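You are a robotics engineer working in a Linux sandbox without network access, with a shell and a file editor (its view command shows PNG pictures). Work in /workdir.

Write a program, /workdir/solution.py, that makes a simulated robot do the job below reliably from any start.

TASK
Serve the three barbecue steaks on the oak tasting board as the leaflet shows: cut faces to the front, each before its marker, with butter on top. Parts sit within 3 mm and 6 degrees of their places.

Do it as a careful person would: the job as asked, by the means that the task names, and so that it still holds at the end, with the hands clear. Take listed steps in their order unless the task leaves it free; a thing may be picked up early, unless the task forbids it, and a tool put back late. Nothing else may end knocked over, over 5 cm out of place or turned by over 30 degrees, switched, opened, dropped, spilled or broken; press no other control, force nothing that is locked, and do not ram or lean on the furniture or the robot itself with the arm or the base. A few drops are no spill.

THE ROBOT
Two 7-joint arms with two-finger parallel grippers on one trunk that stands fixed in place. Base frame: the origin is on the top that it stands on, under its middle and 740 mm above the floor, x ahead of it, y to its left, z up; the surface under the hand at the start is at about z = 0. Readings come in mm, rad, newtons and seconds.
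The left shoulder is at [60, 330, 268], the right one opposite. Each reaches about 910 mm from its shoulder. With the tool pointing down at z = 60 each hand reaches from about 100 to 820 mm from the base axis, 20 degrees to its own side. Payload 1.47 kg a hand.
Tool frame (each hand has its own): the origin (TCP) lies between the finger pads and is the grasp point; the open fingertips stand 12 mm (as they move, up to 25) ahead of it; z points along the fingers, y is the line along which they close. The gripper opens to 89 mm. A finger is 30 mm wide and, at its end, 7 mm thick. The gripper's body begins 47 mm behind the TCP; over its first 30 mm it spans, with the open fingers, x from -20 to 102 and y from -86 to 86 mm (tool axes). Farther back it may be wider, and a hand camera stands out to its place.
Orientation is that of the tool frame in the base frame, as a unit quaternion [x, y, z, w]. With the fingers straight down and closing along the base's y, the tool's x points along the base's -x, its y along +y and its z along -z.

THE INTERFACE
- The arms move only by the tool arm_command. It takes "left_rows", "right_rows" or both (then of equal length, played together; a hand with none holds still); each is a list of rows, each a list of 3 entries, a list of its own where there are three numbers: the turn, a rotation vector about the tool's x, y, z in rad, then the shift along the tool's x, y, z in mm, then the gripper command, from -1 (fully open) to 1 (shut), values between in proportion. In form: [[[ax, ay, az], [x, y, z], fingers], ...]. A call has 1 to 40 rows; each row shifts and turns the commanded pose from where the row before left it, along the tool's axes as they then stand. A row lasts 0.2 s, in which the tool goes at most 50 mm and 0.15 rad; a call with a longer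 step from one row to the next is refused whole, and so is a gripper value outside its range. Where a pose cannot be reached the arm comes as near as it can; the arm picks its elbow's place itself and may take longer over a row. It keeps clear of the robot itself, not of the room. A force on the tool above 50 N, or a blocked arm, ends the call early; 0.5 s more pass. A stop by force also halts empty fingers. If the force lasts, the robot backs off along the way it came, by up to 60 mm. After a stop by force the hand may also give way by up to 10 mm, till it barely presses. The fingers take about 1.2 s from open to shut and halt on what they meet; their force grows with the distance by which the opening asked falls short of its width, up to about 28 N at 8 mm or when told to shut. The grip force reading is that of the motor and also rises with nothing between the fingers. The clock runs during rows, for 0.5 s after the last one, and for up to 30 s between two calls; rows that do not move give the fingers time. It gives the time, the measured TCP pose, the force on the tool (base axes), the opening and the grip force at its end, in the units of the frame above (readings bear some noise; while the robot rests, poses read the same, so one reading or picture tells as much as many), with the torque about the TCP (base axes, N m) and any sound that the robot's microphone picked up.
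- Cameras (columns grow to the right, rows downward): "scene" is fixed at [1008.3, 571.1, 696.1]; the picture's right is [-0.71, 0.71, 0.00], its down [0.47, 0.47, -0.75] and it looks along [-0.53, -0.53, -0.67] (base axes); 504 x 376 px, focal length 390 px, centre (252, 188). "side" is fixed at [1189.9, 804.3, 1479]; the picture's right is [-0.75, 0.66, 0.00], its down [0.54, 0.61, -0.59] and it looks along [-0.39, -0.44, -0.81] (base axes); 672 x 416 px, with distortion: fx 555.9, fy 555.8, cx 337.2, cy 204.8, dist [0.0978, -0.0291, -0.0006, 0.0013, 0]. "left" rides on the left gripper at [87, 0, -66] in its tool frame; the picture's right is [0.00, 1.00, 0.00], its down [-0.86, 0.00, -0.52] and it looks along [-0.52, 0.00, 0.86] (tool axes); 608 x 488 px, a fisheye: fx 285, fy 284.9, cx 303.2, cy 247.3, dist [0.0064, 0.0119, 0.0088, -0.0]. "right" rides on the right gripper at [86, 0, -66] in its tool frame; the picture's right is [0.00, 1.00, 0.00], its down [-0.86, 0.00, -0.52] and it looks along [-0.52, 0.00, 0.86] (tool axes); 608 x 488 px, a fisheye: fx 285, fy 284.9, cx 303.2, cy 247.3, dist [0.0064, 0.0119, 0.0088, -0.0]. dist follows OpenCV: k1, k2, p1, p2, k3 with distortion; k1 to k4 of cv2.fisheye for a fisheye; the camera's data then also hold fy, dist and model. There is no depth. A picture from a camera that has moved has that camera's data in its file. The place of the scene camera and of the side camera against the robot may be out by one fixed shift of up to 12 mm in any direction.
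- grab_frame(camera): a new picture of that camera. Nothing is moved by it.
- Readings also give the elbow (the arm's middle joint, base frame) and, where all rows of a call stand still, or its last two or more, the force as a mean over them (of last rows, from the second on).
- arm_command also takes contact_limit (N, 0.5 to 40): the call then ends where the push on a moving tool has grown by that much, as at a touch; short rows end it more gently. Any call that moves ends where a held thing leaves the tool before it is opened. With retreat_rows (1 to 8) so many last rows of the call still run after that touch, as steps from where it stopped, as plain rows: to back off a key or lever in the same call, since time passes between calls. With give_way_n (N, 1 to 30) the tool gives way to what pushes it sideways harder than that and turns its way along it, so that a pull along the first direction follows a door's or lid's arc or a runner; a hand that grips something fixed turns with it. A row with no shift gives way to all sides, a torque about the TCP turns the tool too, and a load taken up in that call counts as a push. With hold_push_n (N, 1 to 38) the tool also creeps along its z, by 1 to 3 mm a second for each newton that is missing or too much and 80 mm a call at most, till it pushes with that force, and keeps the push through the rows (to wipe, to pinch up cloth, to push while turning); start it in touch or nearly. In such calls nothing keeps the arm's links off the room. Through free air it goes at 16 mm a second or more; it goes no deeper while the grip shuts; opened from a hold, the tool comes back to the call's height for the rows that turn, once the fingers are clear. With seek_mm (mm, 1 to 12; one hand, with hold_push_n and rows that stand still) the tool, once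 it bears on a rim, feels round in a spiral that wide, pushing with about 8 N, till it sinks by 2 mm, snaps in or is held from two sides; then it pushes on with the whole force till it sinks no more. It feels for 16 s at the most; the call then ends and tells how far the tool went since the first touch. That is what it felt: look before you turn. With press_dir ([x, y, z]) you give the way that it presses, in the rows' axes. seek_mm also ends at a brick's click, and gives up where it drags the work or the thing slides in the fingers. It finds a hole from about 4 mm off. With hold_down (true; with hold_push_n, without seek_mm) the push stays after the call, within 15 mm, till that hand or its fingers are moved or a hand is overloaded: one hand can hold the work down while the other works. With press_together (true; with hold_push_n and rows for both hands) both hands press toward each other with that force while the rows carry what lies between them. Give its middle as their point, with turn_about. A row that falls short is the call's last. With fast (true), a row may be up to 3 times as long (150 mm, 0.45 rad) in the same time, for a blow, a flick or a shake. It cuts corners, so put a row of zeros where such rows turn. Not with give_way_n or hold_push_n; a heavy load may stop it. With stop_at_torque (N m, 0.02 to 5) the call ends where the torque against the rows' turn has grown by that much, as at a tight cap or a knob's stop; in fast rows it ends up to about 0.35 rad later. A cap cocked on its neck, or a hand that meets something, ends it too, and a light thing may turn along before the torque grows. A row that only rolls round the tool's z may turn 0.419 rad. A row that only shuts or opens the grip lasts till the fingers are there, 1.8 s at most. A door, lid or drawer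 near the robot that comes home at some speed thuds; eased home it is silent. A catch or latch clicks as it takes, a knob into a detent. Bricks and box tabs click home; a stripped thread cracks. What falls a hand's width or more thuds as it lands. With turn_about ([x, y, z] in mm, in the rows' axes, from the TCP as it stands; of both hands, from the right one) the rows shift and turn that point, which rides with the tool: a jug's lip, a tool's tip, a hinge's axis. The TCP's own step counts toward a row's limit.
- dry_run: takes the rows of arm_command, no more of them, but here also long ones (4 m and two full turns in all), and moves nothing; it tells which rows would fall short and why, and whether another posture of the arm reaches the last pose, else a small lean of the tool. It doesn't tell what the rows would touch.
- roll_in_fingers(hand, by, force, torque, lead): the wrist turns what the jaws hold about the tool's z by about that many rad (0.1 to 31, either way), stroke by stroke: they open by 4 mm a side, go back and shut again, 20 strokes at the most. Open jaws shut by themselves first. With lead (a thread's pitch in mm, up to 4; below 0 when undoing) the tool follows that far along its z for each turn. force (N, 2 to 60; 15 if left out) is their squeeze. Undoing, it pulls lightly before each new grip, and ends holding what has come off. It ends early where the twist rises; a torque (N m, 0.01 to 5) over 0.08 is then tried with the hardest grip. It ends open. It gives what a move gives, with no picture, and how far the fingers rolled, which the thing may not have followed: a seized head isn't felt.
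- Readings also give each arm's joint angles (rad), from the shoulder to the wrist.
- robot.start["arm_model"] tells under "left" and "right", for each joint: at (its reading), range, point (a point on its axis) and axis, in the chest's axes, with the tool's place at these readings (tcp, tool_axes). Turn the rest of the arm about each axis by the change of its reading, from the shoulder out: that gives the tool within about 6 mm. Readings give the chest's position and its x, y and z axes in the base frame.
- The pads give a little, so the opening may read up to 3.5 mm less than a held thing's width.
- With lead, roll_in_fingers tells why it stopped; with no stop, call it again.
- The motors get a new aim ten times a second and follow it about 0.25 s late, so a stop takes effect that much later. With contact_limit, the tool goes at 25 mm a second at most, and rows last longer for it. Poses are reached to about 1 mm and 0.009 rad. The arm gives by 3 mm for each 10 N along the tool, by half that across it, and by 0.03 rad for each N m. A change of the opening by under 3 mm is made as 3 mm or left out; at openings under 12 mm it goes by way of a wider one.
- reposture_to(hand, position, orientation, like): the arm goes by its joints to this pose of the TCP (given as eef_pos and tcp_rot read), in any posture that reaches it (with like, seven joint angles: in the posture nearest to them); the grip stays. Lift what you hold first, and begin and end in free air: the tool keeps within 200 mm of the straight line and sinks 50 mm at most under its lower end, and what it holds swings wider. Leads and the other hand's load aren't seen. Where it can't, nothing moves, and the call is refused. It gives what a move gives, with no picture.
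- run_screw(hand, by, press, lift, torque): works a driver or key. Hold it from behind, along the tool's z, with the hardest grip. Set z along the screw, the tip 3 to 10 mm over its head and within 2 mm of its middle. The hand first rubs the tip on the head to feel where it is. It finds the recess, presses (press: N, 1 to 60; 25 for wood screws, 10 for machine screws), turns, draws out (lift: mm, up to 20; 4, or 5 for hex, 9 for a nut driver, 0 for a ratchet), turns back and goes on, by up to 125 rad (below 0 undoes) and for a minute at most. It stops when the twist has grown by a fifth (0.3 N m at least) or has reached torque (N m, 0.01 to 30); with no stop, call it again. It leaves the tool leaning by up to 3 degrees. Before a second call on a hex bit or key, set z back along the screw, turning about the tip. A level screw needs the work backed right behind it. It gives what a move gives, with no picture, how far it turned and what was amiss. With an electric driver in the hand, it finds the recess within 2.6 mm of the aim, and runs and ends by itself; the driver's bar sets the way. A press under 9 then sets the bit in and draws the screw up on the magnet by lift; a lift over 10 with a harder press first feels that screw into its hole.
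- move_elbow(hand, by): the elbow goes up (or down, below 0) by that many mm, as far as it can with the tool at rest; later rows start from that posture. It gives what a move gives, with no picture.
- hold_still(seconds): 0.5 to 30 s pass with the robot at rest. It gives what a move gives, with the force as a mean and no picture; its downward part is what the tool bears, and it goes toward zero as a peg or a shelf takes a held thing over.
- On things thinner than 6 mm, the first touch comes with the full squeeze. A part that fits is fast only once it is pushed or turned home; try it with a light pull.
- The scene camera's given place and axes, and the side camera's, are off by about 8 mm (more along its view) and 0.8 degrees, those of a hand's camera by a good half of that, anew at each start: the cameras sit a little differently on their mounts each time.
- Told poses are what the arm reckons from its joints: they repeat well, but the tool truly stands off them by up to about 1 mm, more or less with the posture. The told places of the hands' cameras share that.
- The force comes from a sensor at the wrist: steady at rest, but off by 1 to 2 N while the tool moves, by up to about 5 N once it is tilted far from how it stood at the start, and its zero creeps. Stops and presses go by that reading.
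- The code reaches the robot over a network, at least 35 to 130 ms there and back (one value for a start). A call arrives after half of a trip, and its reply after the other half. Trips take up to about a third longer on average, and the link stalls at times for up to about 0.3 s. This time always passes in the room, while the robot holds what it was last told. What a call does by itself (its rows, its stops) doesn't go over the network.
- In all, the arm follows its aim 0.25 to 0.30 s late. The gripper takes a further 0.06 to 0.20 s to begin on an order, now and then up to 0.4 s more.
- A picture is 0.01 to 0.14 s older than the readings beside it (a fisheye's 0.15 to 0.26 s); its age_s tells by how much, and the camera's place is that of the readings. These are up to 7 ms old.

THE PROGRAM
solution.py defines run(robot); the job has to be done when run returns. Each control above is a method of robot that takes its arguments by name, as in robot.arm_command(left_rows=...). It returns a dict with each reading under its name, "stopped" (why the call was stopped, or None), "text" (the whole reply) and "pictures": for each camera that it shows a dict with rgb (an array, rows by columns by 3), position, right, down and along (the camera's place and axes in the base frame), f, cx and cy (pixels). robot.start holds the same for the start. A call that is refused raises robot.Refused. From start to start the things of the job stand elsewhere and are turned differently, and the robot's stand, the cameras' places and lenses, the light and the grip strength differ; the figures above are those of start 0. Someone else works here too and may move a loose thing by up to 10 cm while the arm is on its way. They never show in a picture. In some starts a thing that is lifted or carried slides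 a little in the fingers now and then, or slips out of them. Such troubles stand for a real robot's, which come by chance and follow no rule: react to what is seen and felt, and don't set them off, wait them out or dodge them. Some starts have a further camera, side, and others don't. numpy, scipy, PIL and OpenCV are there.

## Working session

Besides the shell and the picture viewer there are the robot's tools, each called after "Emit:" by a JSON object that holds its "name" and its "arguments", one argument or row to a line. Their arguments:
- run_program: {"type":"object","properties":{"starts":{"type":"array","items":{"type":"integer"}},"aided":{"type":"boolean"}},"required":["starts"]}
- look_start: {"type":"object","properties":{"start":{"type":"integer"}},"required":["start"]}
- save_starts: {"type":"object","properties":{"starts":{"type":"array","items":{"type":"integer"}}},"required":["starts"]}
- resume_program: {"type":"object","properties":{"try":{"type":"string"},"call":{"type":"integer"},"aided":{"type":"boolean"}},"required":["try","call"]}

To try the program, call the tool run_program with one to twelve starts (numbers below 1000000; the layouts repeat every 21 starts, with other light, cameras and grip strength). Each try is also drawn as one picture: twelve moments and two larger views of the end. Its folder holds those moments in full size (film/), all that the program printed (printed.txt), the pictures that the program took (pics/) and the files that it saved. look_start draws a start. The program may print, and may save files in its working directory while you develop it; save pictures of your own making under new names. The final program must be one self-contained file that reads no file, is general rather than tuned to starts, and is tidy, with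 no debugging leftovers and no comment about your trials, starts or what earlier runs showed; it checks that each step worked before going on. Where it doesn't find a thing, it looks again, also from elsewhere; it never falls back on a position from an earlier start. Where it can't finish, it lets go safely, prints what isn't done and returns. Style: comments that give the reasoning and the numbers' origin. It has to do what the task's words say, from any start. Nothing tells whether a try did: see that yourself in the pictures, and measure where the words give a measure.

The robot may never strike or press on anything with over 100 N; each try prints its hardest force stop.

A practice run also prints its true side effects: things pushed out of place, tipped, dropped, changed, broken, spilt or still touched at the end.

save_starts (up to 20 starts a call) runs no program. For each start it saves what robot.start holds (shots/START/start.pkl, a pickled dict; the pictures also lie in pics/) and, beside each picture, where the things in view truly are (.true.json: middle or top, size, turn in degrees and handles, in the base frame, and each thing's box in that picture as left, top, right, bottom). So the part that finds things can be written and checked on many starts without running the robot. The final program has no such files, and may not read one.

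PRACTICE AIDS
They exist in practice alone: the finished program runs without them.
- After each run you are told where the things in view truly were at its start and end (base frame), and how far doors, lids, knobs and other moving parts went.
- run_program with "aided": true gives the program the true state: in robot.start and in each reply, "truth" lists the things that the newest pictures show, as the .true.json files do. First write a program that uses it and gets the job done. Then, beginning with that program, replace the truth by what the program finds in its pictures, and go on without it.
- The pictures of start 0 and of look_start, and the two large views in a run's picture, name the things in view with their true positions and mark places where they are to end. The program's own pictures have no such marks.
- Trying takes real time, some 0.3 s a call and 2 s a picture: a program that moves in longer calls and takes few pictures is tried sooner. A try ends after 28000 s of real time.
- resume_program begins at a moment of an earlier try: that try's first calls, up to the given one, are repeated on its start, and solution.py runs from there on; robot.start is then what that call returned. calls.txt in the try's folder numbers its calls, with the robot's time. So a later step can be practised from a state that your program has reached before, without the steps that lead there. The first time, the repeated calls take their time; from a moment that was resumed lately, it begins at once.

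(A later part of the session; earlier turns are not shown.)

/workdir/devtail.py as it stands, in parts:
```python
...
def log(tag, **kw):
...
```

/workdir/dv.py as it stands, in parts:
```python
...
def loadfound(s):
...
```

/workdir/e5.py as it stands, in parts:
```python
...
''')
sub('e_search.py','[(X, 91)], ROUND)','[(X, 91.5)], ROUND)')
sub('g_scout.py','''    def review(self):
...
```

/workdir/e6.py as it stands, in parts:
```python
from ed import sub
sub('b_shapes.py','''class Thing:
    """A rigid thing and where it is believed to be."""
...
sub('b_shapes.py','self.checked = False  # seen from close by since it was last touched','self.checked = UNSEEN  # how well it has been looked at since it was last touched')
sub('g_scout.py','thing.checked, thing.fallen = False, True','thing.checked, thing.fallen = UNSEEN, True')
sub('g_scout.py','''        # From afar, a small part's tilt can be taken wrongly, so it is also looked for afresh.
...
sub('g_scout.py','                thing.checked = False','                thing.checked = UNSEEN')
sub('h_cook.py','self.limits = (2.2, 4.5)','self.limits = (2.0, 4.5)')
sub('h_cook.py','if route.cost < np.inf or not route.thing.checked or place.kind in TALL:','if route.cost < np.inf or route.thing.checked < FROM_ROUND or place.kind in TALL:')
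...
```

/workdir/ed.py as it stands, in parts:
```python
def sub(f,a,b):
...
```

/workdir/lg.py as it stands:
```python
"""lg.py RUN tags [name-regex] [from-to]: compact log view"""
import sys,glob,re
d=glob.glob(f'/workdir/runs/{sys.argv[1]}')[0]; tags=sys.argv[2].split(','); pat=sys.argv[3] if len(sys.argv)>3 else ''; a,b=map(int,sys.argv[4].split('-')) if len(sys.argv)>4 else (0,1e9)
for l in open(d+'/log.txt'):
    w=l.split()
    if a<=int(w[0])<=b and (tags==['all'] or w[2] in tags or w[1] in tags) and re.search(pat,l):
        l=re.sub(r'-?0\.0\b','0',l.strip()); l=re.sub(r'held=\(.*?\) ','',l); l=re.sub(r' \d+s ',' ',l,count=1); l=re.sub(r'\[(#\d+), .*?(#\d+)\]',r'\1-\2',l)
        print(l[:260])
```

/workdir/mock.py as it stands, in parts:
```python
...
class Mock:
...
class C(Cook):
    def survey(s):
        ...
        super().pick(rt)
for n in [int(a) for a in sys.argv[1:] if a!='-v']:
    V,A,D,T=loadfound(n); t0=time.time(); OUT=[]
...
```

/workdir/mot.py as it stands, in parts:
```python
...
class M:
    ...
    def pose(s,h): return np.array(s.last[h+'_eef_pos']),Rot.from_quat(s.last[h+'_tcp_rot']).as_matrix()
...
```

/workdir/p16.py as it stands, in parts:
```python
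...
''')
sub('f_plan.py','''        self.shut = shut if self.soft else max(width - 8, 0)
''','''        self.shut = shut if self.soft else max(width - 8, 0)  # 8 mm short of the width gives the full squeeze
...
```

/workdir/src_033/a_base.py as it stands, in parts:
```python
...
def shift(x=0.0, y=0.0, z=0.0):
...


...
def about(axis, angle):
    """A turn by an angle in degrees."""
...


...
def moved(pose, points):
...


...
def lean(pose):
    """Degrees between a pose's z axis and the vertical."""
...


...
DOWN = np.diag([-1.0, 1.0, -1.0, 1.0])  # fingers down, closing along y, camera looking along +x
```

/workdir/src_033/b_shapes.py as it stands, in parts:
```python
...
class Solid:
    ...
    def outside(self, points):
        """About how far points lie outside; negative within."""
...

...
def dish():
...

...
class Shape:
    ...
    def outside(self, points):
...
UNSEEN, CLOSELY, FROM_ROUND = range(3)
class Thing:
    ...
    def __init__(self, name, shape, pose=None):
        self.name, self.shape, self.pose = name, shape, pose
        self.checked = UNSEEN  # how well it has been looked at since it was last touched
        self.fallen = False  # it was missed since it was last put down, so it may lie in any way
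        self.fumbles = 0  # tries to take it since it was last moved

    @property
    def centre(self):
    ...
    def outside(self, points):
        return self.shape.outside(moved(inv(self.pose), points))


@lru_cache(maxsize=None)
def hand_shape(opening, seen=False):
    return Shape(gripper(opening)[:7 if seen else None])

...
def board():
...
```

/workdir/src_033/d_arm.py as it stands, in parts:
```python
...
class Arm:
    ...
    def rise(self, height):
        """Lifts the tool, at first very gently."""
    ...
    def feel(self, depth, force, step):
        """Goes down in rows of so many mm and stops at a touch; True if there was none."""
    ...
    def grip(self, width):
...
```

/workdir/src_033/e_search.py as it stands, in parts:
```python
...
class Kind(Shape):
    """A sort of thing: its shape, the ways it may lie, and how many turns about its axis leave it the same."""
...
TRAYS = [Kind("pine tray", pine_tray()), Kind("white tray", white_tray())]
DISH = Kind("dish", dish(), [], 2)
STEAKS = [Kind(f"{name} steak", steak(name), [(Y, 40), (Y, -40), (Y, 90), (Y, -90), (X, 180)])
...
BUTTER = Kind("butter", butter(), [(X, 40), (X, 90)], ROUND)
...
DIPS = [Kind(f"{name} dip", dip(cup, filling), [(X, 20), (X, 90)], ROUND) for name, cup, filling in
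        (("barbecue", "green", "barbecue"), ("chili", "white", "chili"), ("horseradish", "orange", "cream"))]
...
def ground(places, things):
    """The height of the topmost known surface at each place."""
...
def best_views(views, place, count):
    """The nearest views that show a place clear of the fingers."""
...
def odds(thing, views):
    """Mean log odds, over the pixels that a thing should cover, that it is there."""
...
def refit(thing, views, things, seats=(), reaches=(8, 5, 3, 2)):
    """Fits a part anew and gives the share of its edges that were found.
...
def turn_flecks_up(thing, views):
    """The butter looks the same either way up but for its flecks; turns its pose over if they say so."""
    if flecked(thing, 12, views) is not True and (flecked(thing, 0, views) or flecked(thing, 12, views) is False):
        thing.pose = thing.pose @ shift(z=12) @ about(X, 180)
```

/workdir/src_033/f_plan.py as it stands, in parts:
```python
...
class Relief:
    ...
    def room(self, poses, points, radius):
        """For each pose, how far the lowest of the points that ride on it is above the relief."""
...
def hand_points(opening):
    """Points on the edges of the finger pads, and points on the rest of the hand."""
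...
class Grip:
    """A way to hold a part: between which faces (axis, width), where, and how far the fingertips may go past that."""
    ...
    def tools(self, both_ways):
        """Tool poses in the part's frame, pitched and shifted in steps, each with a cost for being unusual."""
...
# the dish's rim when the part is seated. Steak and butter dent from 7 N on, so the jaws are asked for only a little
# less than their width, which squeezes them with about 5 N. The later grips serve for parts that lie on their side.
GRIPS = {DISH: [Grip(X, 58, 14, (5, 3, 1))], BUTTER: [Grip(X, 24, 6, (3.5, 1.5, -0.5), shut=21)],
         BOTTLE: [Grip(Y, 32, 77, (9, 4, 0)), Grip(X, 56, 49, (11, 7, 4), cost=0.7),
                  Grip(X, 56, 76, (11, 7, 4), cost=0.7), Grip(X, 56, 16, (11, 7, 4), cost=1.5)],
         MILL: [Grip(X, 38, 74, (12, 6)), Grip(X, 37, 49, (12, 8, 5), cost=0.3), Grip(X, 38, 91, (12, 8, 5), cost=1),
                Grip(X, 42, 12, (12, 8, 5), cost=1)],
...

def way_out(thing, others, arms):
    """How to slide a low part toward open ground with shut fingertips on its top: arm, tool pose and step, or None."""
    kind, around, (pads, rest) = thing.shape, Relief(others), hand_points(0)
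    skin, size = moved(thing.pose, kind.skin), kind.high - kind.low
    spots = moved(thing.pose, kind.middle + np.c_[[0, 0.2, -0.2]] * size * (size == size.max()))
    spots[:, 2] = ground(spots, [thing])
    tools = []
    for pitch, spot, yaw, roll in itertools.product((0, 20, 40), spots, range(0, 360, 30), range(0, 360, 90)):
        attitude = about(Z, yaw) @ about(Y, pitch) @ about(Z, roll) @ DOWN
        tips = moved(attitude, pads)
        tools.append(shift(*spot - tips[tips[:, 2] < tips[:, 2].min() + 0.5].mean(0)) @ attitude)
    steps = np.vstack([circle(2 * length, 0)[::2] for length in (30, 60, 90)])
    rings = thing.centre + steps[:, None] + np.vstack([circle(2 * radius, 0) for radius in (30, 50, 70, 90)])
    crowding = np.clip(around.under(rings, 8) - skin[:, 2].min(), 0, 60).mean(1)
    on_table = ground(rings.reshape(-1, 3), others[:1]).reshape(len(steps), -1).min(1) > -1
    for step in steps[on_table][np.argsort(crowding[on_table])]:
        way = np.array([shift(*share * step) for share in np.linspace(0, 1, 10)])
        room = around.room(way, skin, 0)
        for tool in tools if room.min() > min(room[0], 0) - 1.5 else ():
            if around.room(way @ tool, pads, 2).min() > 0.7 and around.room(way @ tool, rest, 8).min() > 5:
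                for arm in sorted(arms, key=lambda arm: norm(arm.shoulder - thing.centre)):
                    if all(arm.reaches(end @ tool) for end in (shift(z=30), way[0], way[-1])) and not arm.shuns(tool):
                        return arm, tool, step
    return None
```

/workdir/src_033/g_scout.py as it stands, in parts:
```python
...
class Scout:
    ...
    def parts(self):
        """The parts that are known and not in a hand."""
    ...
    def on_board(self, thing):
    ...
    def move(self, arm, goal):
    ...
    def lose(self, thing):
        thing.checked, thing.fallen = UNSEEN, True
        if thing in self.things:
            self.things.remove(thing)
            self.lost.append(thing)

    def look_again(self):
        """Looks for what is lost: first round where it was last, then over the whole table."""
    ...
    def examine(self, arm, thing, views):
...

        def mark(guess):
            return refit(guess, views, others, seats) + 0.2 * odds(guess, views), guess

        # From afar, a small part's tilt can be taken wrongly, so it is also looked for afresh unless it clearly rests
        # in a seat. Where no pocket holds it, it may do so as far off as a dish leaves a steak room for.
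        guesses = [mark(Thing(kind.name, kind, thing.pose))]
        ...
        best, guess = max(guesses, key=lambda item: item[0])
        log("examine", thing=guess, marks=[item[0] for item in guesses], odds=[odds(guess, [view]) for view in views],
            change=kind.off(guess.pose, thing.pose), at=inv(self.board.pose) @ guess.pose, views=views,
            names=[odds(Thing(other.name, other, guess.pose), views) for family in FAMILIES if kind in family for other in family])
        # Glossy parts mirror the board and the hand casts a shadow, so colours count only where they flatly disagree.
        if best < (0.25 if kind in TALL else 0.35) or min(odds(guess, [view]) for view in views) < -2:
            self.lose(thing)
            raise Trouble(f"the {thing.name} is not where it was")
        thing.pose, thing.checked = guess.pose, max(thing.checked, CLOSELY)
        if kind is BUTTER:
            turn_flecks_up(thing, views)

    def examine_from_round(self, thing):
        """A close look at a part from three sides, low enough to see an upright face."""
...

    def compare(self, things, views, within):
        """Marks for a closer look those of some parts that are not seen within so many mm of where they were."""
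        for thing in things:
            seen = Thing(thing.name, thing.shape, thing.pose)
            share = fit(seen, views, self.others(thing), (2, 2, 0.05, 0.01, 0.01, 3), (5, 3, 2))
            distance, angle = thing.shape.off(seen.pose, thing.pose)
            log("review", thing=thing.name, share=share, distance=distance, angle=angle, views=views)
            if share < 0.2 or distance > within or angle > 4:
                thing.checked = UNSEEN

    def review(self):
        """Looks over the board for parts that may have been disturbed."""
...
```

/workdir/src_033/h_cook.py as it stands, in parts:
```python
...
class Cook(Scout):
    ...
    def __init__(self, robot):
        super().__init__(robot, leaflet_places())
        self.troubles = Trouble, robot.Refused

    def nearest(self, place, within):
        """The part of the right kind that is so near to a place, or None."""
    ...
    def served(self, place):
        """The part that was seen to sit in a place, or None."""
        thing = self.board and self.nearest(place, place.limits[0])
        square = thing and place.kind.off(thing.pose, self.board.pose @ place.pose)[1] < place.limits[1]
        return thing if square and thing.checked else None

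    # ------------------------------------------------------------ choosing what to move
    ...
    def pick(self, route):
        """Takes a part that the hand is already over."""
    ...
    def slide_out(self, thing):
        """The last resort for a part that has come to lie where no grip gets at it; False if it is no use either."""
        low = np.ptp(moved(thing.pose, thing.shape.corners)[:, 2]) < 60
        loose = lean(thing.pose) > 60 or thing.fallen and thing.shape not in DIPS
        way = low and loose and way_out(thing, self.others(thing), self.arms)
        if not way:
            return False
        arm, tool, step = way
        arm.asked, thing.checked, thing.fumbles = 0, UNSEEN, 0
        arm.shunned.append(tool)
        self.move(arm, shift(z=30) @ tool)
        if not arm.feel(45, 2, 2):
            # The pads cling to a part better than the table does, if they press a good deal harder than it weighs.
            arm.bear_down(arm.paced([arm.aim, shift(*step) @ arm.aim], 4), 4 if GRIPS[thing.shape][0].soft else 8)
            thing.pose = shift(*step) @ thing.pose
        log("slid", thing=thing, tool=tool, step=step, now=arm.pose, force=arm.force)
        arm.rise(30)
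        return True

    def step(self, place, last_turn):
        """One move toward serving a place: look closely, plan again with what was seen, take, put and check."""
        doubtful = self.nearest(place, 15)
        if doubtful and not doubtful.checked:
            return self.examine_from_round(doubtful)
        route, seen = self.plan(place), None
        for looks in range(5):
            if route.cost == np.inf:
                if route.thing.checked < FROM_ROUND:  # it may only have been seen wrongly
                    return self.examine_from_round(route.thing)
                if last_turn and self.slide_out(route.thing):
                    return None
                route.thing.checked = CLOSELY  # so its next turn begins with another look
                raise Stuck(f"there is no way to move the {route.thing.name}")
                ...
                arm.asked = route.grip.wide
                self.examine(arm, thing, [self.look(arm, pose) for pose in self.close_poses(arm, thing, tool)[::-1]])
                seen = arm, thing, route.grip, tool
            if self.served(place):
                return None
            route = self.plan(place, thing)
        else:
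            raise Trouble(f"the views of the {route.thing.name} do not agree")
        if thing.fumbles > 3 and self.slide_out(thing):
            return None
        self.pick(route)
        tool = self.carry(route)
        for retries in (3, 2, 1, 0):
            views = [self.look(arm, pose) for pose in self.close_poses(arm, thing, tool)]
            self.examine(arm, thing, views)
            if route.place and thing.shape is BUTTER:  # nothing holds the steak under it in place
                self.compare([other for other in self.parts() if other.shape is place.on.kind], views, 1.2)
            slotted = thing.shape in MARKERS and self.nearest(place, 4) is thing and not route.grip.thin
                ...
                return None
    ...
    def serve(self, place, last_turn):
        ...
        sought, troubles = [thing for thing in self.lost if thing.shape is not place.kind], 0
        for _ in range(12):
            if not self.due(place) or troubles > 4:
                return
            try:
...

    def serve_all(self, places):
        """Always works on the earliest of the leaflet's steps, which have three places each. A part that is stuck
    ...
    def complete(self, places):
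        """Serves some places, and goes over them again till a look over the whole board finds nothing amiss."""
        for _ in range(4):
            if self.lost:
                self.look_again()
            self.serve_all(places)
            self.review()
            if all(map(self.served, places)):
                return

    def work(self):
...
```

```bash
cd /workdir && grep -n "class Thing" src/*.py && cat > e7.py <<'EOF'
from ed import sub
sub('b_shapes.py','''        self.fumbles = 0  # tries to take it since it was last moved
''','''        self.fumbles = 0  # tries to take it since it was last moved
        self.felt = False  # for a dish: the fingers have felt which way up it lies
''')
sub('b_shapes.py','''        return self.shape.outside(moved(inv(self.pose), points))
''','''        return self.shape.outside(moved(inv(self.pose), points))

    def turn_over(self):
        """Takes it to lie the other way up in the same room."""
        self.pose = self.pose @ shift(z=self.shape.high[2]) @ about(X, 180)
''')
sub('e_search.py','''        thing.pose = thing.pose @ shift(z=12) @ about(X, 180)
''','''        thing.turn_over()
''')
sub('e_search.py','DISH = Kind("dish", dish(), [], 2)','DISH = Kind("dish", dish(), [(X, 90)], 2)')
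sub('f_plan.py','''than their width, which squeezes them with about 5 N. The later grips serve for parts that lie on their side.
GRIPS = {DISH: [Grip(X, 58, 14, (5, 3, 1))], BUTTER: [Grip(X, 24, 6, (3.5, 1.5, -0.5), shut=21)],
''','''than their width, which squeezes them with about 5 N. The later grips serve for parts that lie on their side
# or upside down, and for butter that stands out of a pocket by only 4 mm.
GRIPS = {DISH: [Grip(X, 58, 14, (5, 3, 1)), Grip(X, 58, 5, (5, 3, 1), cost=1.5)],
         BUTTER: [Grip(X, 24, 6, (3.5, 1.5, -0.5), shut=21), Grip(X, 24, 6, (-3, -4), shut=21, cost=8, thin=True)],
''')
sub('f_plan.py','''def way_out(thing''','''def touching(spot, attitude):
    """The tool pose in which the lowest part of the shut fingertips is at a spot."""
    tips = moved(attitude, hand_points(0)[0])
    return shift(*spot - tips[tips[:, 2] < tips[:, 2].min() + 0.5].mean(0)) @ attitude


def way_out(thing''')
sub('f_plan.py','''    tools = []
    for pitch, spot, yaw, roll in itertools.product((0, 20, 40), spots, range(0, 360, 30), range(0, 360, 90)):
        attitude = about(Z, yaw) @ about(Y, pitch) @ about(Z, roll) @ DOWN
        tips = moved(attitude, pads)
        tools.append(shift(*spot - tips[tips[:, 2] < tips[:, 2].min() + 0.5].mean(0)) @ attitude)
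''','''    tools = [touching(spot, about(Z, yaw) @ about(Y, pitch) @ about(Z, roll) @ DOWN) for pitch, spot, yaw, roll
             in itertools.product((0, 20, 40), spots, range(0, 360, 30), range(0, 360, 90))]
''')
sub('g_scout.py','thing.checked, thing.fallen = UNSEEN, True','thing.checked, thing.fallen, thing.felt = UNSEEN, True, False')
sub('g_scout.py','''        def mark(guess):
            return refit(guess, views, others, seats) + 0.2 * odds(guess, views), guess
''','''        def mark(guess):
            """Shadows and reflections offer false matches, so one that lies 50 mm off has to fit clearly better."""
            share = refit(guess, views, others, seats)
            return share + 0.2 * odds(guess, views) - 0.004 * max(norm(guess.centre - thing.centre) - 10, 0), guess
''')
sub('g_scout.py','''        thing.pose, thing.checked = guess.pose, max(thing.checked, CLOSELY)
''','''        if kind is DISH:  # its two sides look alike, so it is taken to be upright unless it was felt not to be
            thing.felt &= abs(guess.pose[:3, 2] @ thing.pose[:3, 2]) > 0.7
            if guess.pose[:3, 2] @ (thing.pose[:3, 2] if thing.felt else Z) < 0:
                guess.turn_over()
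        thing.pose, thing.checked = guess.pose, max(thing.checked, CLOSELY)
''')
sub('g_scout.py','''    def compare(self''','''    def feel_hollow(self, arm, thing):
        """Finds which way up the dish under the hand lies: shut fingertips go 8 mm into its hollow of 13, or not."""
        arm.grip(0)
        tool = touching(np.r_[thing.centre[:2], ground(thing.centre[None], [thing])], arm.aim)
        self.move(arm, shift(z=12) @ tool)
        arm.feel(12 + 8, 4, 2)
        log("hollow", thing=thing, depth=tool[2, 3] - arm.pose[2, 3], force=arm.force)
        if arm.pose[2, 3] > tool[2, 3] - 4:
            thing.turn_over()
        thing.felt = True
        arm.rise(30)

    def compare(self''')
sub('h_cook.py','''        self.troubles = Trouble, robot.Refused
''','''        self.troubles = Trouble, robot.Refused
        self.handled = False  # a part was handled since the last look over the whole board
''')
sub('h_cook.py','''        return thing if square and thing.checked else None
''','''        return thing if square and thing.checked and (thing.felt or place.kind is not DISH) else None
''')
sub('h_cook.py','''        doubtful = self.nearest(place, 15)
        if doubtful and not doubtful.checked:
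            return self.examine_from_round(doubtful)
''','''        # Nothing is cleared away or put on the board before all that is doubtful or astray there has been seen well.
        taken = [self.nearest(other, 15) for other in self.places]
        for thing in filter(self.on_board, self.parts()):
            if thing.checked < (CLOSELY if thing in taken else FROM_ROUND):
                return self.examine_from_round(thing)
''')
sub('h_cook.py','''        if thing.fumbles > 3 and self.slide_out(thing):
            return None
        self.pick(route)
''','''        if thing.shape is DISH and not thing.felt and lean(thing.pose) < 45:
            return self.feel_hollow(arm, thing)
        if thing.fumbles > 3 and self.slide_out(thing):
            return None
        self.handled = True
        self.pick(route)
''')
sub('h_cook.py','''        arm.asked, thing.checked, thing.fumbles = 0, UNSEEN, 0
''','''        arm.asked, thing.checked, thing.fumbles, self.handled = 0, UNSEEN, 0, True
''')
sub('h_cook.py','        for _ in range(12):\n','        for _ in range(16):\n')
sub('h_cook.py','''        """Serves some places, and goes over them again till a look over the whole board finds nothing amiss."""
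        for _ in range(4):
            if self.lost:
                self.look_again()
            self.serve_all(places)
            self.review()
            if all(map(self.served, places)):
                return
''','''        """Serves some places, and goes over them again till a look over the whole board finds nothing to mend."""
        for looked in range(4):
            if self.lost:
                self.look_again()
            if looked:
                self.review()
            self.handled = False
            self.serve_all(places)
            if looked and not self.handled and all(map(self.served, places)):
                return
''')
sub('h_cook.py',"# a part was handled since the last look over the whole board","# a part was moved in the present pass over the places")
EOF
python e7.py && python build.py dev && export OMP_NUM_THREADS=1 OPENBLAS_NUM_THREADS=1 && python t70.py 2>&1 | tail -9; sed -n 160,182p runs/033_start347/calls.txt | tr '\n' ';'
```

```text
src/b_shapes.py:204:class Thing:
2213 lines
board True [-5.4   2.9   0.45]
refit 0.5332757245440771 -0.33497061295608777 [np.float64(-0.4487615546150948), np.float64(-0.20550066766575897)] (np.float64(2.32108992706955), 5.093923787347634)
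  -> (np.float64(2.370874571729188), 5.035296023986979) [37.83 83.83 38.54] 5.048426873105438 [np.float64(-0.45248284215366597), np.float64(-0.20766116155437073)] None
refit 0.5378421768101472 -0.33774175830153497 [np.float64(-0.45248284215366597), np.float64(-0.20766116155437073)] (np.float64(2.370874571729188), 5.035296023986979)
  -> (np.float64(2.3710645867693088), 5.049647179803289) [37.82 83.84 38.52] 5.062675142911644 [np.float64(-0.4476576189174657), np.float64(-0.20697223070575058)] None
refit 0.5371703225442408 -0.3350323238778872 [np.float64(-0.4476576189174657), np.float64(-0.20697223070575058)] (np.float64(2.3710645867693088), 5.049647179803289)
  -> (np.float64(2.3778878802624144), 5.036924980310669) [37.82 83.83 38.52] 5.050035370497406 [np.float64(-0.45265154832763277), np.float64(-0.20764778897249023)] None
refit 0.5375146537842199 -0.3378322058773235 [np.float64(-0.45265154832763277), np.float64(-0.20764778897249023)] (np.float64(2.3778878802624144), 5.036924980310669)
  -> (np.float64(2.376950085943377), 5.045734778758831) [37.83 83.84 38.5 ] 5.059016955644344 [np.float64(-0.44772010123735856), np.float64(-0.20698891271921616)] None
160 261.6 s grab_frame;161 264.9 s arm_command;162 265.9 s hold_still;163 266.0 s grab_frame;164 272.5 s arm_command;165 273.6 s reposture_to;166 274.6 s reposture_to;167 275.6 s reposture_to;168 279.8 s arm_command;169 280.9 s hold_still;170 280.9 s grab_frame;171 284.2 s arm_command;172 285.3 s hold_still;173 285.3 s grab_frame;174 288.8 s arm_command;175 289.9 s hold_still;176 289.9 s grab_frame;177 293.2 s arm_command;178 294.3 s hold_still;179 294.3 s grab_frame;180 303.1 s arm_command;181 304.2 s hold_still;182 304.2 s grab_frame;
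```

```bash
cd /workdir && export OMP_NUM_THREADS=1 OPENBLAS_NUM_THREADS=1; sed -n 143,164p runs/033_start347/calls.txt | tr '\n' ';'; echo; python - <<'EOF'
s=open('mock.py').read()
head=s[:s.index('for n in [int(a)')]
open('mock3.py','w').write(head+'''
class C3(C):
    def feel_hollow(s,arm,thing):
        super().feel_hollow(arm,thing)
        if thing is s.flip: thing.turn_over(); s.flip=None
    def work(s):
        s.survey(); rng=np.random.default_rng(n); d=[t for t in s.things if t.shape is DISH][-1]
        s.flip=d; d.pose=shift(*d.centre)@about(Z,rng.uniform(-15,15))@shift(*-d.centre)@d.pose
        s.complete(s.places[:6]); OUT.append('OK' if all(map(s.served,s.places[:6])) else 'FAILED')
        b=[t for t in s.things if t.shape is BUTTER][0]; b.pose=s.board.pose@shift(rng.choice([-42,38])+rng.uniform(-4,4),-74+rng.uniform(-4,4),14); b.fallen=True
        if n%2: b.turn_over()
        s.complete(s.places[:9]); OUT.append('OK' if all(map(s.served,s.places[:9])) else 'FAILED')
for n in [int(a) for a in sys.argv[1:] if a!='-v']:
    V,A,D,T=loadfound(n); t0=time.time(); OUT=[]
    for t in T:
        if t.shape in GRIPS: refit(t,best_views(V,t.centre,5),T,(),(3,2,2))
    M=Mock(D['start']); M.grip=None; M.last=None; c=M.cook=C3(M); c.moved=[]; c.work()
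    print(n,f'cpu {time.time()-t0:.0f}s sim {M.t:.0f}s',' | '.join(OUT),len(M.bad),M.bad[:2],flush=True)
''')
EOF
timeout 560 python mock3.py 0 1 5 7 11 2>&1 | tail -20
```

```text
143 231.6 s grab_frame;144 233.6 s arm_command;145 235.8 s arm_command;146 237.4 s arm_command;147 239.0 s arm_command;148 241.7 s arm_command;149 242.8 s hold_still;150 244.4 s arm_command;151 246.0 s arm_command;152 251.6 s arm_command;153 252.7 s hold_still;154 252.7 s grab_frame;155 256.0 s arm_command;156 257.1 s hold_still;157 257.1 s grab_frame;158 260.5 s arm_command;159 261.5 s hold_still;160 261.6 s grab_frame;161 264.9 s arm_command;162 265.9 s hold_still;163 266.0 s grab_frame;164 272.5 s arm_command;
there is no way to move the dish
  TROUBLE there is no way to move the dish
0 cpu 163s sim 623s dish 18.7 r 45/45 w58 ->489,-590 l90 | dish 5.9 r 45/45 w58 | OK | butter 7.2 l 0/0 w24 | OK 0 []
1 cpu 101s sim 723s dish 18.2 r 30/60 w58 ->488,-586 l90 | dish 8.9 r 0/0 w58 ->347,-619 l90 | dish 5.5 r 60/30 w58 | OK | butter 3.4 l 13/30 w24 | butter 58.6 r 0/0 w24 ->530,-415 l180 | butter 12.3 r 60/30 w24 ->511,-540 l90 | butter 4.7 r 15/35 w24 ->409,-615 l40 | OK 0 []
5 cpu 223s sim 737s dish 19.4 r 37/45 w58 ->330,-606 l90 | dish 10.1 r 0/0 w58 ->555,-624 l90 | dish 5.5 r 60/30 w58 | rare steak 3.5 l 0/0 w44 ->530,435 l0 | OK | butter 2.9 l 10/30 w24 | butter 60.7 l 0/0 w24 ->555,285 l180 | butter 12.3 l 60/30 w24 ->560,282 l90 | butter 4.7 l 15/35 w24 ->533,412 l40 | OK 0 []
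```

```bash
cd /workdir && echo '{"drop":[],"only":["dish"],"at":[0.3,0.7]}' > drop.json
```

```text
(no output)
```

Emit:
{"name": "resume_program", "arguments": {
  "try": "033_start347",
  "call": 151,
  "aided": true
}}

```text
start 347: the program ran to its end; ended at 1116 s after 465 calls; force stops 0; side effects: none; picture: runs/034_start347/film.png
truly, at the start (base frame, mm): oak tasting board middle [507.0, -6.0, 11.0], turned 85.0 degrees; cast iron dish middle [526.0, -403.0, 18.0], turned 87.0 degrees; rare steak middle [568.0, 313.0, 24.0], turned 96.0 degrees; herb butter round middle [688.0, 240.0, 11.0], turned 45.0 degrees; rare marker middle [436.0, -238.0, 43.0], turned 87.0 degrees; barbecue sauce dip middle [643.0, -328.0, 25.0], turned 87.0 degrees; cast iron dish middle [530.0, -323.0, 18.0], turned 87.0 degrees; medium steak middle [550.0, 400.0, 24.0], turned 90.0 degrees; herb butter round middle [481.0, 281.0, 16.0], turned -27.0 degrees; medium marker middle [429.0, -398.0, 43.0], turned 87.0 degrees; chili flakes dip middle [646.0, -248.0, 25.0], turned 87.0 degrees; cast iron dish middle [516.0, -238.0, 18.0], turned 103.0 degrees; well done steak middle [550.0, 240.0, 24.0], turned 90.0 degrees; herb butter round middle [469.0, 415.0, 16.0], turned 87.0 degrees; well done marker middle [433.0, -318.0, 43.0], turned 87.0 degrees; horseradish dip middle [651.0, -435.0, 25.0], turned 165.0 degrees
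truly, at the end (base frame, mm): oak tasting board middle [507.0, -6.0, 11.0], turned 85.0 degrees; cast iron dish middle [500.0, -208.0, 18.0], turned -92.0 degrees; rare steak middle [568.0, 313.0, 24.0], turned 96.0 degrees; herb butter round middle [688.0, 240.0, 11.0], turned 45.0 degrees; rare marker middle [436.0, -238.0, 43.0], turned 87.0 degrees; barbecue sauce dip middle [643.0, -328.0, 25.0], turned 87.0 degrees; cast iron dish middle [492.0, -47.0, 24.0], turned 85.0 degrees; medium steak middle [550.0, 400.0, 24.0], turned 90.0 degrees; herb butter round middle [481.0, 281.0, 16.0], turned -27.0 degrees; medium marker middle [429.0, -398.0, 43.0], turned 87.0 degrees; chili flakes dip middle [646.0, -248.0, 25.0], turned 87.0 degrees; cast iron dish middle [484.0, -127.0, 24.0], turned 85.0 degrees; well done steak middle [550.0, 240.0, 24.0], turned 90.0 degrees; herb butter round middle [469.0, 415.0, 16.0], turned 87.0 degrees; well done marker middle [433.0, -318.0, 43.0], turned 87.0 degrees; horseradish dip middle [651.0, -435.0, 25.0], turned 165.0 degrees
there is no way to move the dish
there is no way to move the dish
there is no way to move the dish
there is no way to move the dish
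there is no way to move the dish
there is no way to move the dish
there is no way to move the dish
there is no way to move the dish
there is no way to move the dish
there is no way to move the dish
there is no way to move the dish
there is no way to move the dish
there is no way to move the dish
there is no way to move the dish
there is no way to move the dish
there is no way to move the dish
Not in place: dish
real 567s cpu 128s sim 1116s calls 465 pics 130
```

```bash
cd /workdir && python lg.py 034_start347 examine,hollow,route,slid,find,trouble,grip,touched 2>&1 | cut -c1-230 | head -40
```

```text
62 find found=[leaflet@([297.6 -46.8 1.8][-0.2 0.1 89.2]), pine tray@([547.6 -323.5 0.2][-0.1 0.1 87.2]), white tray@([530.2 320.1 0.2][0.1 0 90.2]), dish@([484.1 -126.5 15.7][0.2 0 85.2]), dish@([491.7 -47.0 15.4][-0.8 0 85.1]), 
124 find found=[] lost=[well marker] views=#16-#31
133 examine thing=dish@([484.5 -126.6 15.1][-0.7 0.9 84.9]) marks=[1.07] odds=[2.23, 2.36, 2.41] change=[0.84, 1.29] at=([-122.1 12.6 14.8][0.1 1.1 -0.1]) views=#32-#34 names=[2.35]
142 examine thing=dish@([491.8 -46.7 15.1][-0.5 0.8 84.6]) marks=[1.12] odds=[2.30, 2.33, 2.28] change=[0.59, 0.73] at=([-42.1 11.7 14.8][0.1 0.8 -0.3]) views=#35-#37 names=[2.32]
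142 route thing=dish@([483.9 -126.3 15.2][-0.7 1.0 84.9]) cost=1.00 arm=right tool=([484.0 -125.7 45.4][178.7 -8.0 -0.3]) to=([484.5 -126.2 45.6][179.8 -7.9 -0.1]) width=58 direct=True
152 examine thing=dish@([485.0 -127.1 15.6][0.3 1.2 85.2]) marks=[1.17] odds=[2.40, 2.46] change=[0.95, 0.99] at=([-122.4 11.9 15.1][0.9 0.7 0.3]) views=#38-#39 names=[2.44]
152 route thing=dish@([485.0 -127.1 15.6][0.3 1.2 85.2]) cost=-0.51 arm=right tool=([485.5 -126.7 45.8][179.2 -7.5 -1.5]) to=([484.9 -126.6 45.7][179.8 -7.9 -0.1]) width=58 direct=True
155 hollow thing=dish@([485.0 -127.1 15.6][0.3 1.2 85.2]) depth=8.34 force=[0.2 0.4 -0.1]
156 route thing=dish@([492.2 -47.1 15.3][-0.5 0.7 84.6]) cost=0.64 arm=right tool=([492.3 -46.7 45.5][179.0 -8.4 -0.2]) to=([491.9 -46.9 45.7][179.8 -7.9 -0.1]) width=58 direct=True
162 examine thing=dish@([492.1 -47.1 15.3][-0.2 0.8 84.8]) marks=[1.15] odds=[2.36, 2.42] change=[0.17, 0.33] at=([-42.2 11.7 14.8][0.3 0.7 -0.2]) views=#40-#41 names=[2.41]
162 route thing=dish@([492.1 -47.1 15.3][-0.2 0.8 84.8]) cost=-0.86 arm=right tool=([492.3 -46.7 45.5][179.2 -8.1 -0.7]) to=([491.8 -46.8 45.7][-179.8 7.8 0.1]) width=58 direct=True
165 hollow thing=dish@([492.1 -47.1 15.3][-0.2 0.8 84.8]) depth=8.73 force=[-0.2 0.7 0.2]
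175 examine thing=dish@([500.6 -207.2 8.8][0 0 -92.3]) marks=[0.86, 0.86] odds=[1.43, 2.40, 2.16] change=[0.67, 0.17] at=([-201.0 -10.8 8.4][0 -0.1 -177.3]) views=#42-#44 names=[2.01]
175 trouble text=there is no way to move the dish
184 examine thing=dish@([500.6 -207.1 8.8][0 0 -92.3]) marks=[0.87, 0.87] odds=[1.68, 2.28, 2.18] change=[0.04, 0.01] at=([-200.9 -10.8 8.4][0 -0.1 -177.3]) views=#45-#47 names=[2.06]
184 trouble text=there is no way to move the dish
244 find found=[well marker@([431.9 -317.3 10.8][0.8 0.3 87.6])] lost=[] views=#48-#63
265 examine thing=dish@([500.5 -207.1 8.8][0 0 -92.0]) marks=[0.82, 0.82] odds=[1.50, 2.21, 2.20] change=[0.13, 0.27] at=([-200.9 -11.0 8.5][0.2 0.2 -177.0]) views=#68-#70 names=[1.99]
265 trouble text=there is no way to move the dish
277 examine thing=dish@([500.4 -207.2 8.8][0 0 -92.3]) marks=[0.86, 0.86] odds=[1.56, 2.35, 2.18] change=[0.14, 0.25] at=([-201.0 -11.0 8.5][0.2 0.2 -177.3]) views=#71-#73 names=[2.04]
277 trouble text=there is no way to move the dish
298 examine thing=dish@([500.4 -207.3 8.8][0 0 87.8]) marks=[0.84, 0.87] odds=[1.67, 2.32, 2.27] change=[0.12, 0.08] at=([-201.0 -11.1 8.1][0.1 -0.2 2.8]) views=#78-#80 names=[2.11]
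298 trouble text=there is no way to move the dish
307 examine thing=dish@([500.6 -207.0 8.8][0 0 88.0]) marks=[0.84, 0.75] odds=[1.55, 2.32, 2.20] change=[0.39, 0.22] at=([-200.7 -11.3 8.1][0.1 -0.2 3.1]) views=#81-#83 names=[2.04]
307 trouble text=there is no way to move the dish
328 examine thing=dish@([500.7 -207.1 8.8][0 0 88.0]) marks=[0.87, 0.85] odds=[1.62, 2.25, 2.34] change=[0.09, 0.00] at=([-200.7 -11.5 8.2][0.1 -0.2 3.1]) views=#88-#90 names=[2.09]
328 trouble text=there is no way to move the dish
341 examine thing=dish@([500.6 -207.3 8.8][0 0 88.1]) marks=[0.86, 0.73] odds=[1.57, 2.34, 2.25] change=[0.17, 0.07] at=([-200.9 -11.5 8.2][0.1 -0.2 3.1]) views=#91-#93 names=[2.07]
341 trouble text=there is no way to move the dish
350 examine thing=dish@([500.6 -207.0 8.8][0 0 87.8]) marks=[0.84, 0.82] odds=[1.54, 2.29, 2.31] change=[0.30, 0.35] at=([-200.5 -11.5 8.2][0.1 -0.2 2.8]) views=#94-#96 names=[2.06]
350 trouble text=there is no way to move the dish
362 examine thing=dish@([500.4 -207.0 8.8][0 0 87.9]) marks=[0.86, 0.86] odds=[1.61, 2.33, 2.22] change=[0.19, 0.19] at=([-200.6 -11.3 8.2][0.1 -0.2 3.0]) views=#97-#99 names=[2.07]
362 trouble text=there is no way to move the dish
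390 examine thing=dish@([500.5 -207.3 8.8][0 0 87.9]) marks=[0.87, 0.87] odds=[1.53, 2.24, 2.26] change=[0.29, 0.09] at=([-201.1 -11.5 8.5][0.1 -0.1 2.9]) views=#104-#106 names=[2.02]
390 trouble text=there is no way to move the dish
399 examine thing=dish@([500.7 -207.1 8.8][0 0 88.0]) marks=[0.87, 0.86] odds=[1.42, 2.29, 2.28] change=[0.25, 0.14] at=([-200.9 -11.7 8.5][0.1 -0.1 3.0]) views=#107-#109 names=[2.01]
399 trouble text=there is no way to move the dish
420 examine thing=dish@([500.5 -207.2 8.8][0 0 87.9]) marks=[0.87, 0.85] odds=[1.70, 2.44, 2.33] change=[0.21, 0.06] at=([-200.8 -11.4 8.3][0.1 -0.1 3.0]) views=#114-#116 names=[2.17]
420 trouble text=there is no way to move the dish
429 examine thing=dish@([500.4 -207.1 8.8][0 0 88.0]) marks=[0.83, 0.82] odds=[1.63, 2.21, 2.26] change=[0.18, 0.06] at=([-200.7 -11.3 8.3][0.1 -0.1 3.0]) views=#117-#119 names=[2.05]
```

```bash
cd /workdir && python - <<'EOF'
from ed import sub
sub('h_cook.py','loose = lean(thing.pose) > 60 or thing.fallen and thing.shape not in DIPS','loose = lean(thing.pose) > 60 or (thing.fallen or not self.on_board(thing)) and thing.shape not in DIPS')
sub('h_cook.py',"The last resort for a part that has come to lie where no grip gets at it; False if it is no use either.","The last resort for a part that lies where no grip gets at it; False if it is no use either.")
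EOF
python build.py dev
```

```text
2213 lines
```

Emit:
{"name": "resume_program", "arguments": {
  "try": "033_start347",
  "call": 151,
  "aided": true
}}

```text
start 347: the program ran to its end; ended at 1170 s after 525 calls; force stops 0; side effects: none; picture: runs/035_start347/film.png
truly, at the start (base frame, mm): oak tasting board middle [507.0, -6.0, 11.0], turned 85.0 degrees; cast iron dish middle [526.0, -403.0, 18.0], turned 87.0 degrees; rare steak middle [568.0, 313.0, 24.0], turned 96.0 degrees; herb butter round middle [688.0, 240.0, 11.0], turned 45.0 degrees; rare marker middle [436.0, -238.0, 43.0], turned 87.0 degrees; barbecue sauce dip middle [643.0, -328.0, 25.0], turned 87.0 degrees; cast iron dish middle [530.0, -323.0, 18.0], turned 87.0 degrees; medium steak middle [550.0, 400.0, 24.0], turned 90.0 degrees; herb butter round middle [481.0, 281.0, 16.0], turned -27.0 degrees; medium marker middle [429.0, -398.0, 43.0], turned 87.0 degrees; chili flakes dip middle [646.0, -248.0, 25.0], turned 87.0 degrees; cast iron dish middle [516.0, -238.0, 18.0], turned 103.0 degrees; well done steak middle [550.0, 240.0, 24.0], turned 90.0 degrees; herb butter round middle [469.0, 415.0, 16.0], turned 87.0 degrees; well done marker middle [433.0, -318.0, 43.0], turned 87.0 degrees; horseradish dip middle [651.0, -435.0, 25.0], turned 165.0 degrees
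truly, at the end (base frame, mm): oak tasting board middle [507.0, -6.0, 11.0], turned 85.0 degrees; cast iron dish middle [498.0, 33.0, 24.0], turned -95.0 degrees; rare steak middle [568.0, 313.0, 24.0], turned 96.0 degrees; herb butter round middle [688.0, 240.0, 11.0], turned 45.0 degrees; rare marker middle [436.0, -239.0, 43.0], turned 87.0 degrees; barbecue sauce dip middle [643.0, -328.0, 25.0], turned 87.0 degrees; cast iron dish middle [492.0, -47.0, 24.0], turned 85.0 degrees; medium steak middle [550.0, 400.0, 24.0], turned 90.0 degrees; herb butter round middle [481.0, 281.0, 16.0], turned -27.0 degrees; medium marker middle [429.0, -398.0, 43.0], turned 87.0 degrees; chili flakes dip middle [646.0, -248.0, 25.0], turned 87.0 degrees; cast iron dish middle [484.0, -127.0, 24.0], turned 85.0 degrees; well done steak middle [550.0, 240.0, 24.0], turned 90.0 degrees; herb butter round middle [469.0, 415.0, 16.0], turned 87.0 degrees; well done marker middle [433.0, -318.0, 43.0], turned 87.0 degrees; horseradish dip middle [651.0, -435.0, 25.0], turned 165.0 degrees
there is no way to move the dish
All parts are in their places.
real 584s cpu 148s sim 1170s calls 525 pics 118
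```

```bash
cd /workdir; python lg.py 035_start347 examine,hollow,route,slid,find,trouble,grip,touched,sight,felt '' 170-600 2>&1 | sed 's/odds=.*change/change/; s/ at=.*//' | cut -c1-210 | head -60; python - <<'EOF'
import cv2,glob,numpy as np
out=[]
for f in sorted(glob.glob('/workdir/runs/035_start347/film/*.png'))[3:]:
    im=cv2.imread(f); h,w=im.shape[:2]; im=cv2.resize(im[:int(.7*h),:int(.7*w)],(400,300),interpolation=cv2.INTER_AREA); cv2.putText(im,f.split('/')[-1],(4,18),0,.6,(0,255,255),2); out.append(im)
cv2.imwrite('/workdir/v/f347.png',np.vstack([np.hstack(out[i:i+3]) for i in range(0,9,3)]))
EOF
```

```text
175 examine thing=dish@([500.5 -207.1 8.8][0 0 88.2]) marks=[0.85, 0.84] change=[0.66, 0.32]
175 trouble text=there is no way to move the dish
184 examine thing=dish@([500.5 -207.1 8.8][0 0 88.1]) marks=[0.87, 0.87] change=[0.09, 0.05]
187 slid thing=dish@([535.0 -290.3 8.8][0 0 88.1]) tool=([500.5 -207.1 51.0][127.3 -127.3 0]) step=[34.4 -83.1 0] now=([535.1 -290.1 51.2][127.1 -127.5 -0.2]) force=[-1.5 2.6 7.7]
188 route thing=dish@([535.0 -290.3 8.8][0 0 88.1]) cost=0.57 arm=right tool=([535.0 -290.3 39.0][180 -2.9 0]) to=([498.4 32.8 45.4][179.8 -7.6 0]) width=58 direct=True
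194 examine thing=dish@([531.6 -271.4 7.3][-0.9 0.3 -92.9]) marks=[0.37, 1.06] change=[19.30, 1.33]
194 route thing=dish@([531.6 -271.4 7.3][-0.9 0.3 -92.9]) cost=-0.91 arm=right tool=([532.0 -271.2 37.5][179.6 -4.5 -1.2]) to=([498.4 32.8 45.4][179.8 -7.6 0]) width=58 direct=True
200 examine thing=dish@([531.8 -271.3 7.4][1.3 -0.4 87.2]) marks=[1.04, 1.07] change=[0.24, 1.45]
200 route thing=dish@([531.8 -271.3 7.4][1.3 -0.4 87.2]) cost=-0.90 arm=right tool=([532.1 -271.8 37.6][-178.9 4.3 0.9]) to=([498.4 32.8 45.4][179.8 -7.6 0]) width=58 direct=True
203 hollow thing=dish@([531.8 -271.3 7.4][1.3 -0.4 87.2]) depth=-1.97 force=[-0.4 0.3 1.3]
213 examine thing=dish@([532.0 -271.6 27.5][-130.2 -123.8 -0.7]) marks=[1.09, 1.03] change=[2.20, 0.82]
216 slid thing=dish@([532.0 -301.6 27.5][-130.2 -123.8 -0.7]) tool=([532.0 -271.6 51.7][127.3 -127.3 0]) step=[0 -30 0] now=([533.1 -300.5 51.1][-127.4 127.0 -0.2]) force=[-0.9 3.1 7.7]
226 examine thing=dish@([534.2 -294.3 27.5][130.2 124.2 0.2]) marks=[1.18, 1.08] change=[7.55, 0.60]
229 slid thing=dish@([534.2 -384.3 27.5][130.2 124.2 0.2]) tool=([534.3 -294.3 51.7][180 0 0]) step=[0 -90 0] now=([535.0 -383.3 51.3][-179.9 -0.2 0]) force=[-0.4 4.0 8.6]
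239 examine thing=dish@([538.1 -366.2 27.5][-130.1 -124.3 -0.2]) marks=[0.41, 1.18] change=[18.52, 0.17]
239 route thing=dish@([538.1 -366.2 27.5][-130.1 -124.3 -0.2]) cost=20.30 arm=right tool=([543.9 -366.6 42.5][-173.0 3.9 46.3]) to=([517.0 -494.2 51.5][61.8 -107.1 35.7]) width=58 direct=False
245 examine thing=dish@([538.7 -366.3 27.3][-130.2 -124.1 -0.1]) marks=[1.16, 1.11] change=[0.63, 0.17]
245 route thing=dish@([538.7 -366.3 27.3][-130.2 -124.1 -0.1]) cost=20.31 arm=right tool=([544.5 -366.6 42.3][-173.0 4.1 46.4]) to=([517.0 -494.2 51.5][61.8 -107.1 35.7]) width=58 direct=False
249 grip thing=dish@([538.7 -366.3 27.3][-130.2 -124.1 -0.1]) miss=[-0.3 -0.4 0.2] opening=58.00 squeeze=27.70 force=[-0.9 0.5 0.7]
257 sight thing=dish@([517.3 -494.4 61.2][-29.5 -110.4 110.6]) marks=[0.70, 0.70] slid=[0 0 0.3] sideways=True views=[#63]
264 felt left=0.55 force=[-2.0 0.3 2.4] stopped=True
272 examine thing=dish@([509.8 -508.5 45.7][-29.1 -110.7 110.7]) marks=[0.75] change=[1.32, 0.57]
272 route thing=dish@([509.8 -508.5 45.7][-29.1 -110.7 110.7]) cost=8.98 arm=right tool=([502.9 -520.7 62.0][-90.8 155.4 0]) to=([507.5 -510.6 62.0][155.9 90 0]) width=58 direct=False
278 examine thing=dish@([510.1 -508.2 45.8][-29.2 -110.7 110.7]) marks=[1.25, 1.24] change=[0.45, 0.10]
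278 route thing=dish@([510.1 -508.2 45.8][-29.2 -110.7 110.7]) cost=7.92 arm=right tool=([497.1 -531.2 57.3][-76.9 132.0 20.6]) to=([390 -534.2 26.4][31.3 -116.8 18.1]) width=58 direct=False
287 examine thing=dish@([509.9 -508.3 45.8][87.8 -23.0 -23.0]) marks=[1.32, 1.33] change=[0.24, 0.16]
287 route thing=dish@([509.9 -508.3 45.8][87.8 -23.0 -23.0]) cost=8.98 arm=right tool=([503.0 -520.5 62.0][-90.9 155.4 0]) to=([507.5 -510.6 62.0][155.9 90 0]) width=58 direct=False
299 grip thing=dish@([509.9 -508.3 45.8][87.8 -23.0 -23.0]) miss=[-0.1 0 0.1] opening=58.00 squeeze=22.60 force=[0.1 0.6 0.5]
306 sight thing=dish@([493.2 -535.5 79.5][-87.5 23.4 -23.6]) marks=[0.81, 0.81] slid=[0 0 -0.1] sideways=False views=[#70]
309 felt left=0.12 force=[-0.2 0.3 -1.8] stopped=True
317 examine thing=dish@([500.9 -522.9 45.8][29.8 110.2 110.2]) marks=[1.28, 1.29] change=[0.44, 0.27]
317 route thing=dish@([500.9 -522.9 45.8][29.8 110.2 110.2]) cost=5.75 arm=right tool=([515.0 -498.7 53.9][61.6 -107.2 35.5]) to=([387.0 -544.1 28.1][-161.1 43.2 43.2]) width=58 direct=False
325 examine thing=dish@([501.5 -522.2 45.7][29.7 110.3 110.3]) marks=[1.05, 1.04] change=[0.96, 0.10]
325 route thing=dish@([501.5 -522.2 45.7][29.7 110.3 110.3]) cost=5.50 arm=right tool=([518.6 -492.8 51.5][61.7 -107.1 35.6]) to=([492.7 33.3 49.2][6.3 149.9 -1.7]) width=58 direct=True
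332 grip thing=dish@([501.5 -522.2 45.7][29.7 110.3 110.3]) miss=[1.4 0.7 -1.0] opening=58.00 squeeze=27.50 force=[-1.0 0.2 2.9]
340 sight thing=dish@([514.0 31.9 56.4][0.2 0 85.1]) marks=[0.61, 0.61] slid=[0 0 1.3] sideways=True views=[#75]
347 felt left=4.75 force=[1.7 0.4 -2.2] stopped=True
360 examine thing=dish@([497.0 33.0 15.2][0.2 -0.1 85.1]) marks=[1.26] change=[0.50, 0.29]
425 find found=[] lost=[well marker] views=#78-#93
507 find found=[well marker@([536.8 -8.6 21.4][68.8 -72.1 -74.5])] lost=[] views=#98-#113
```

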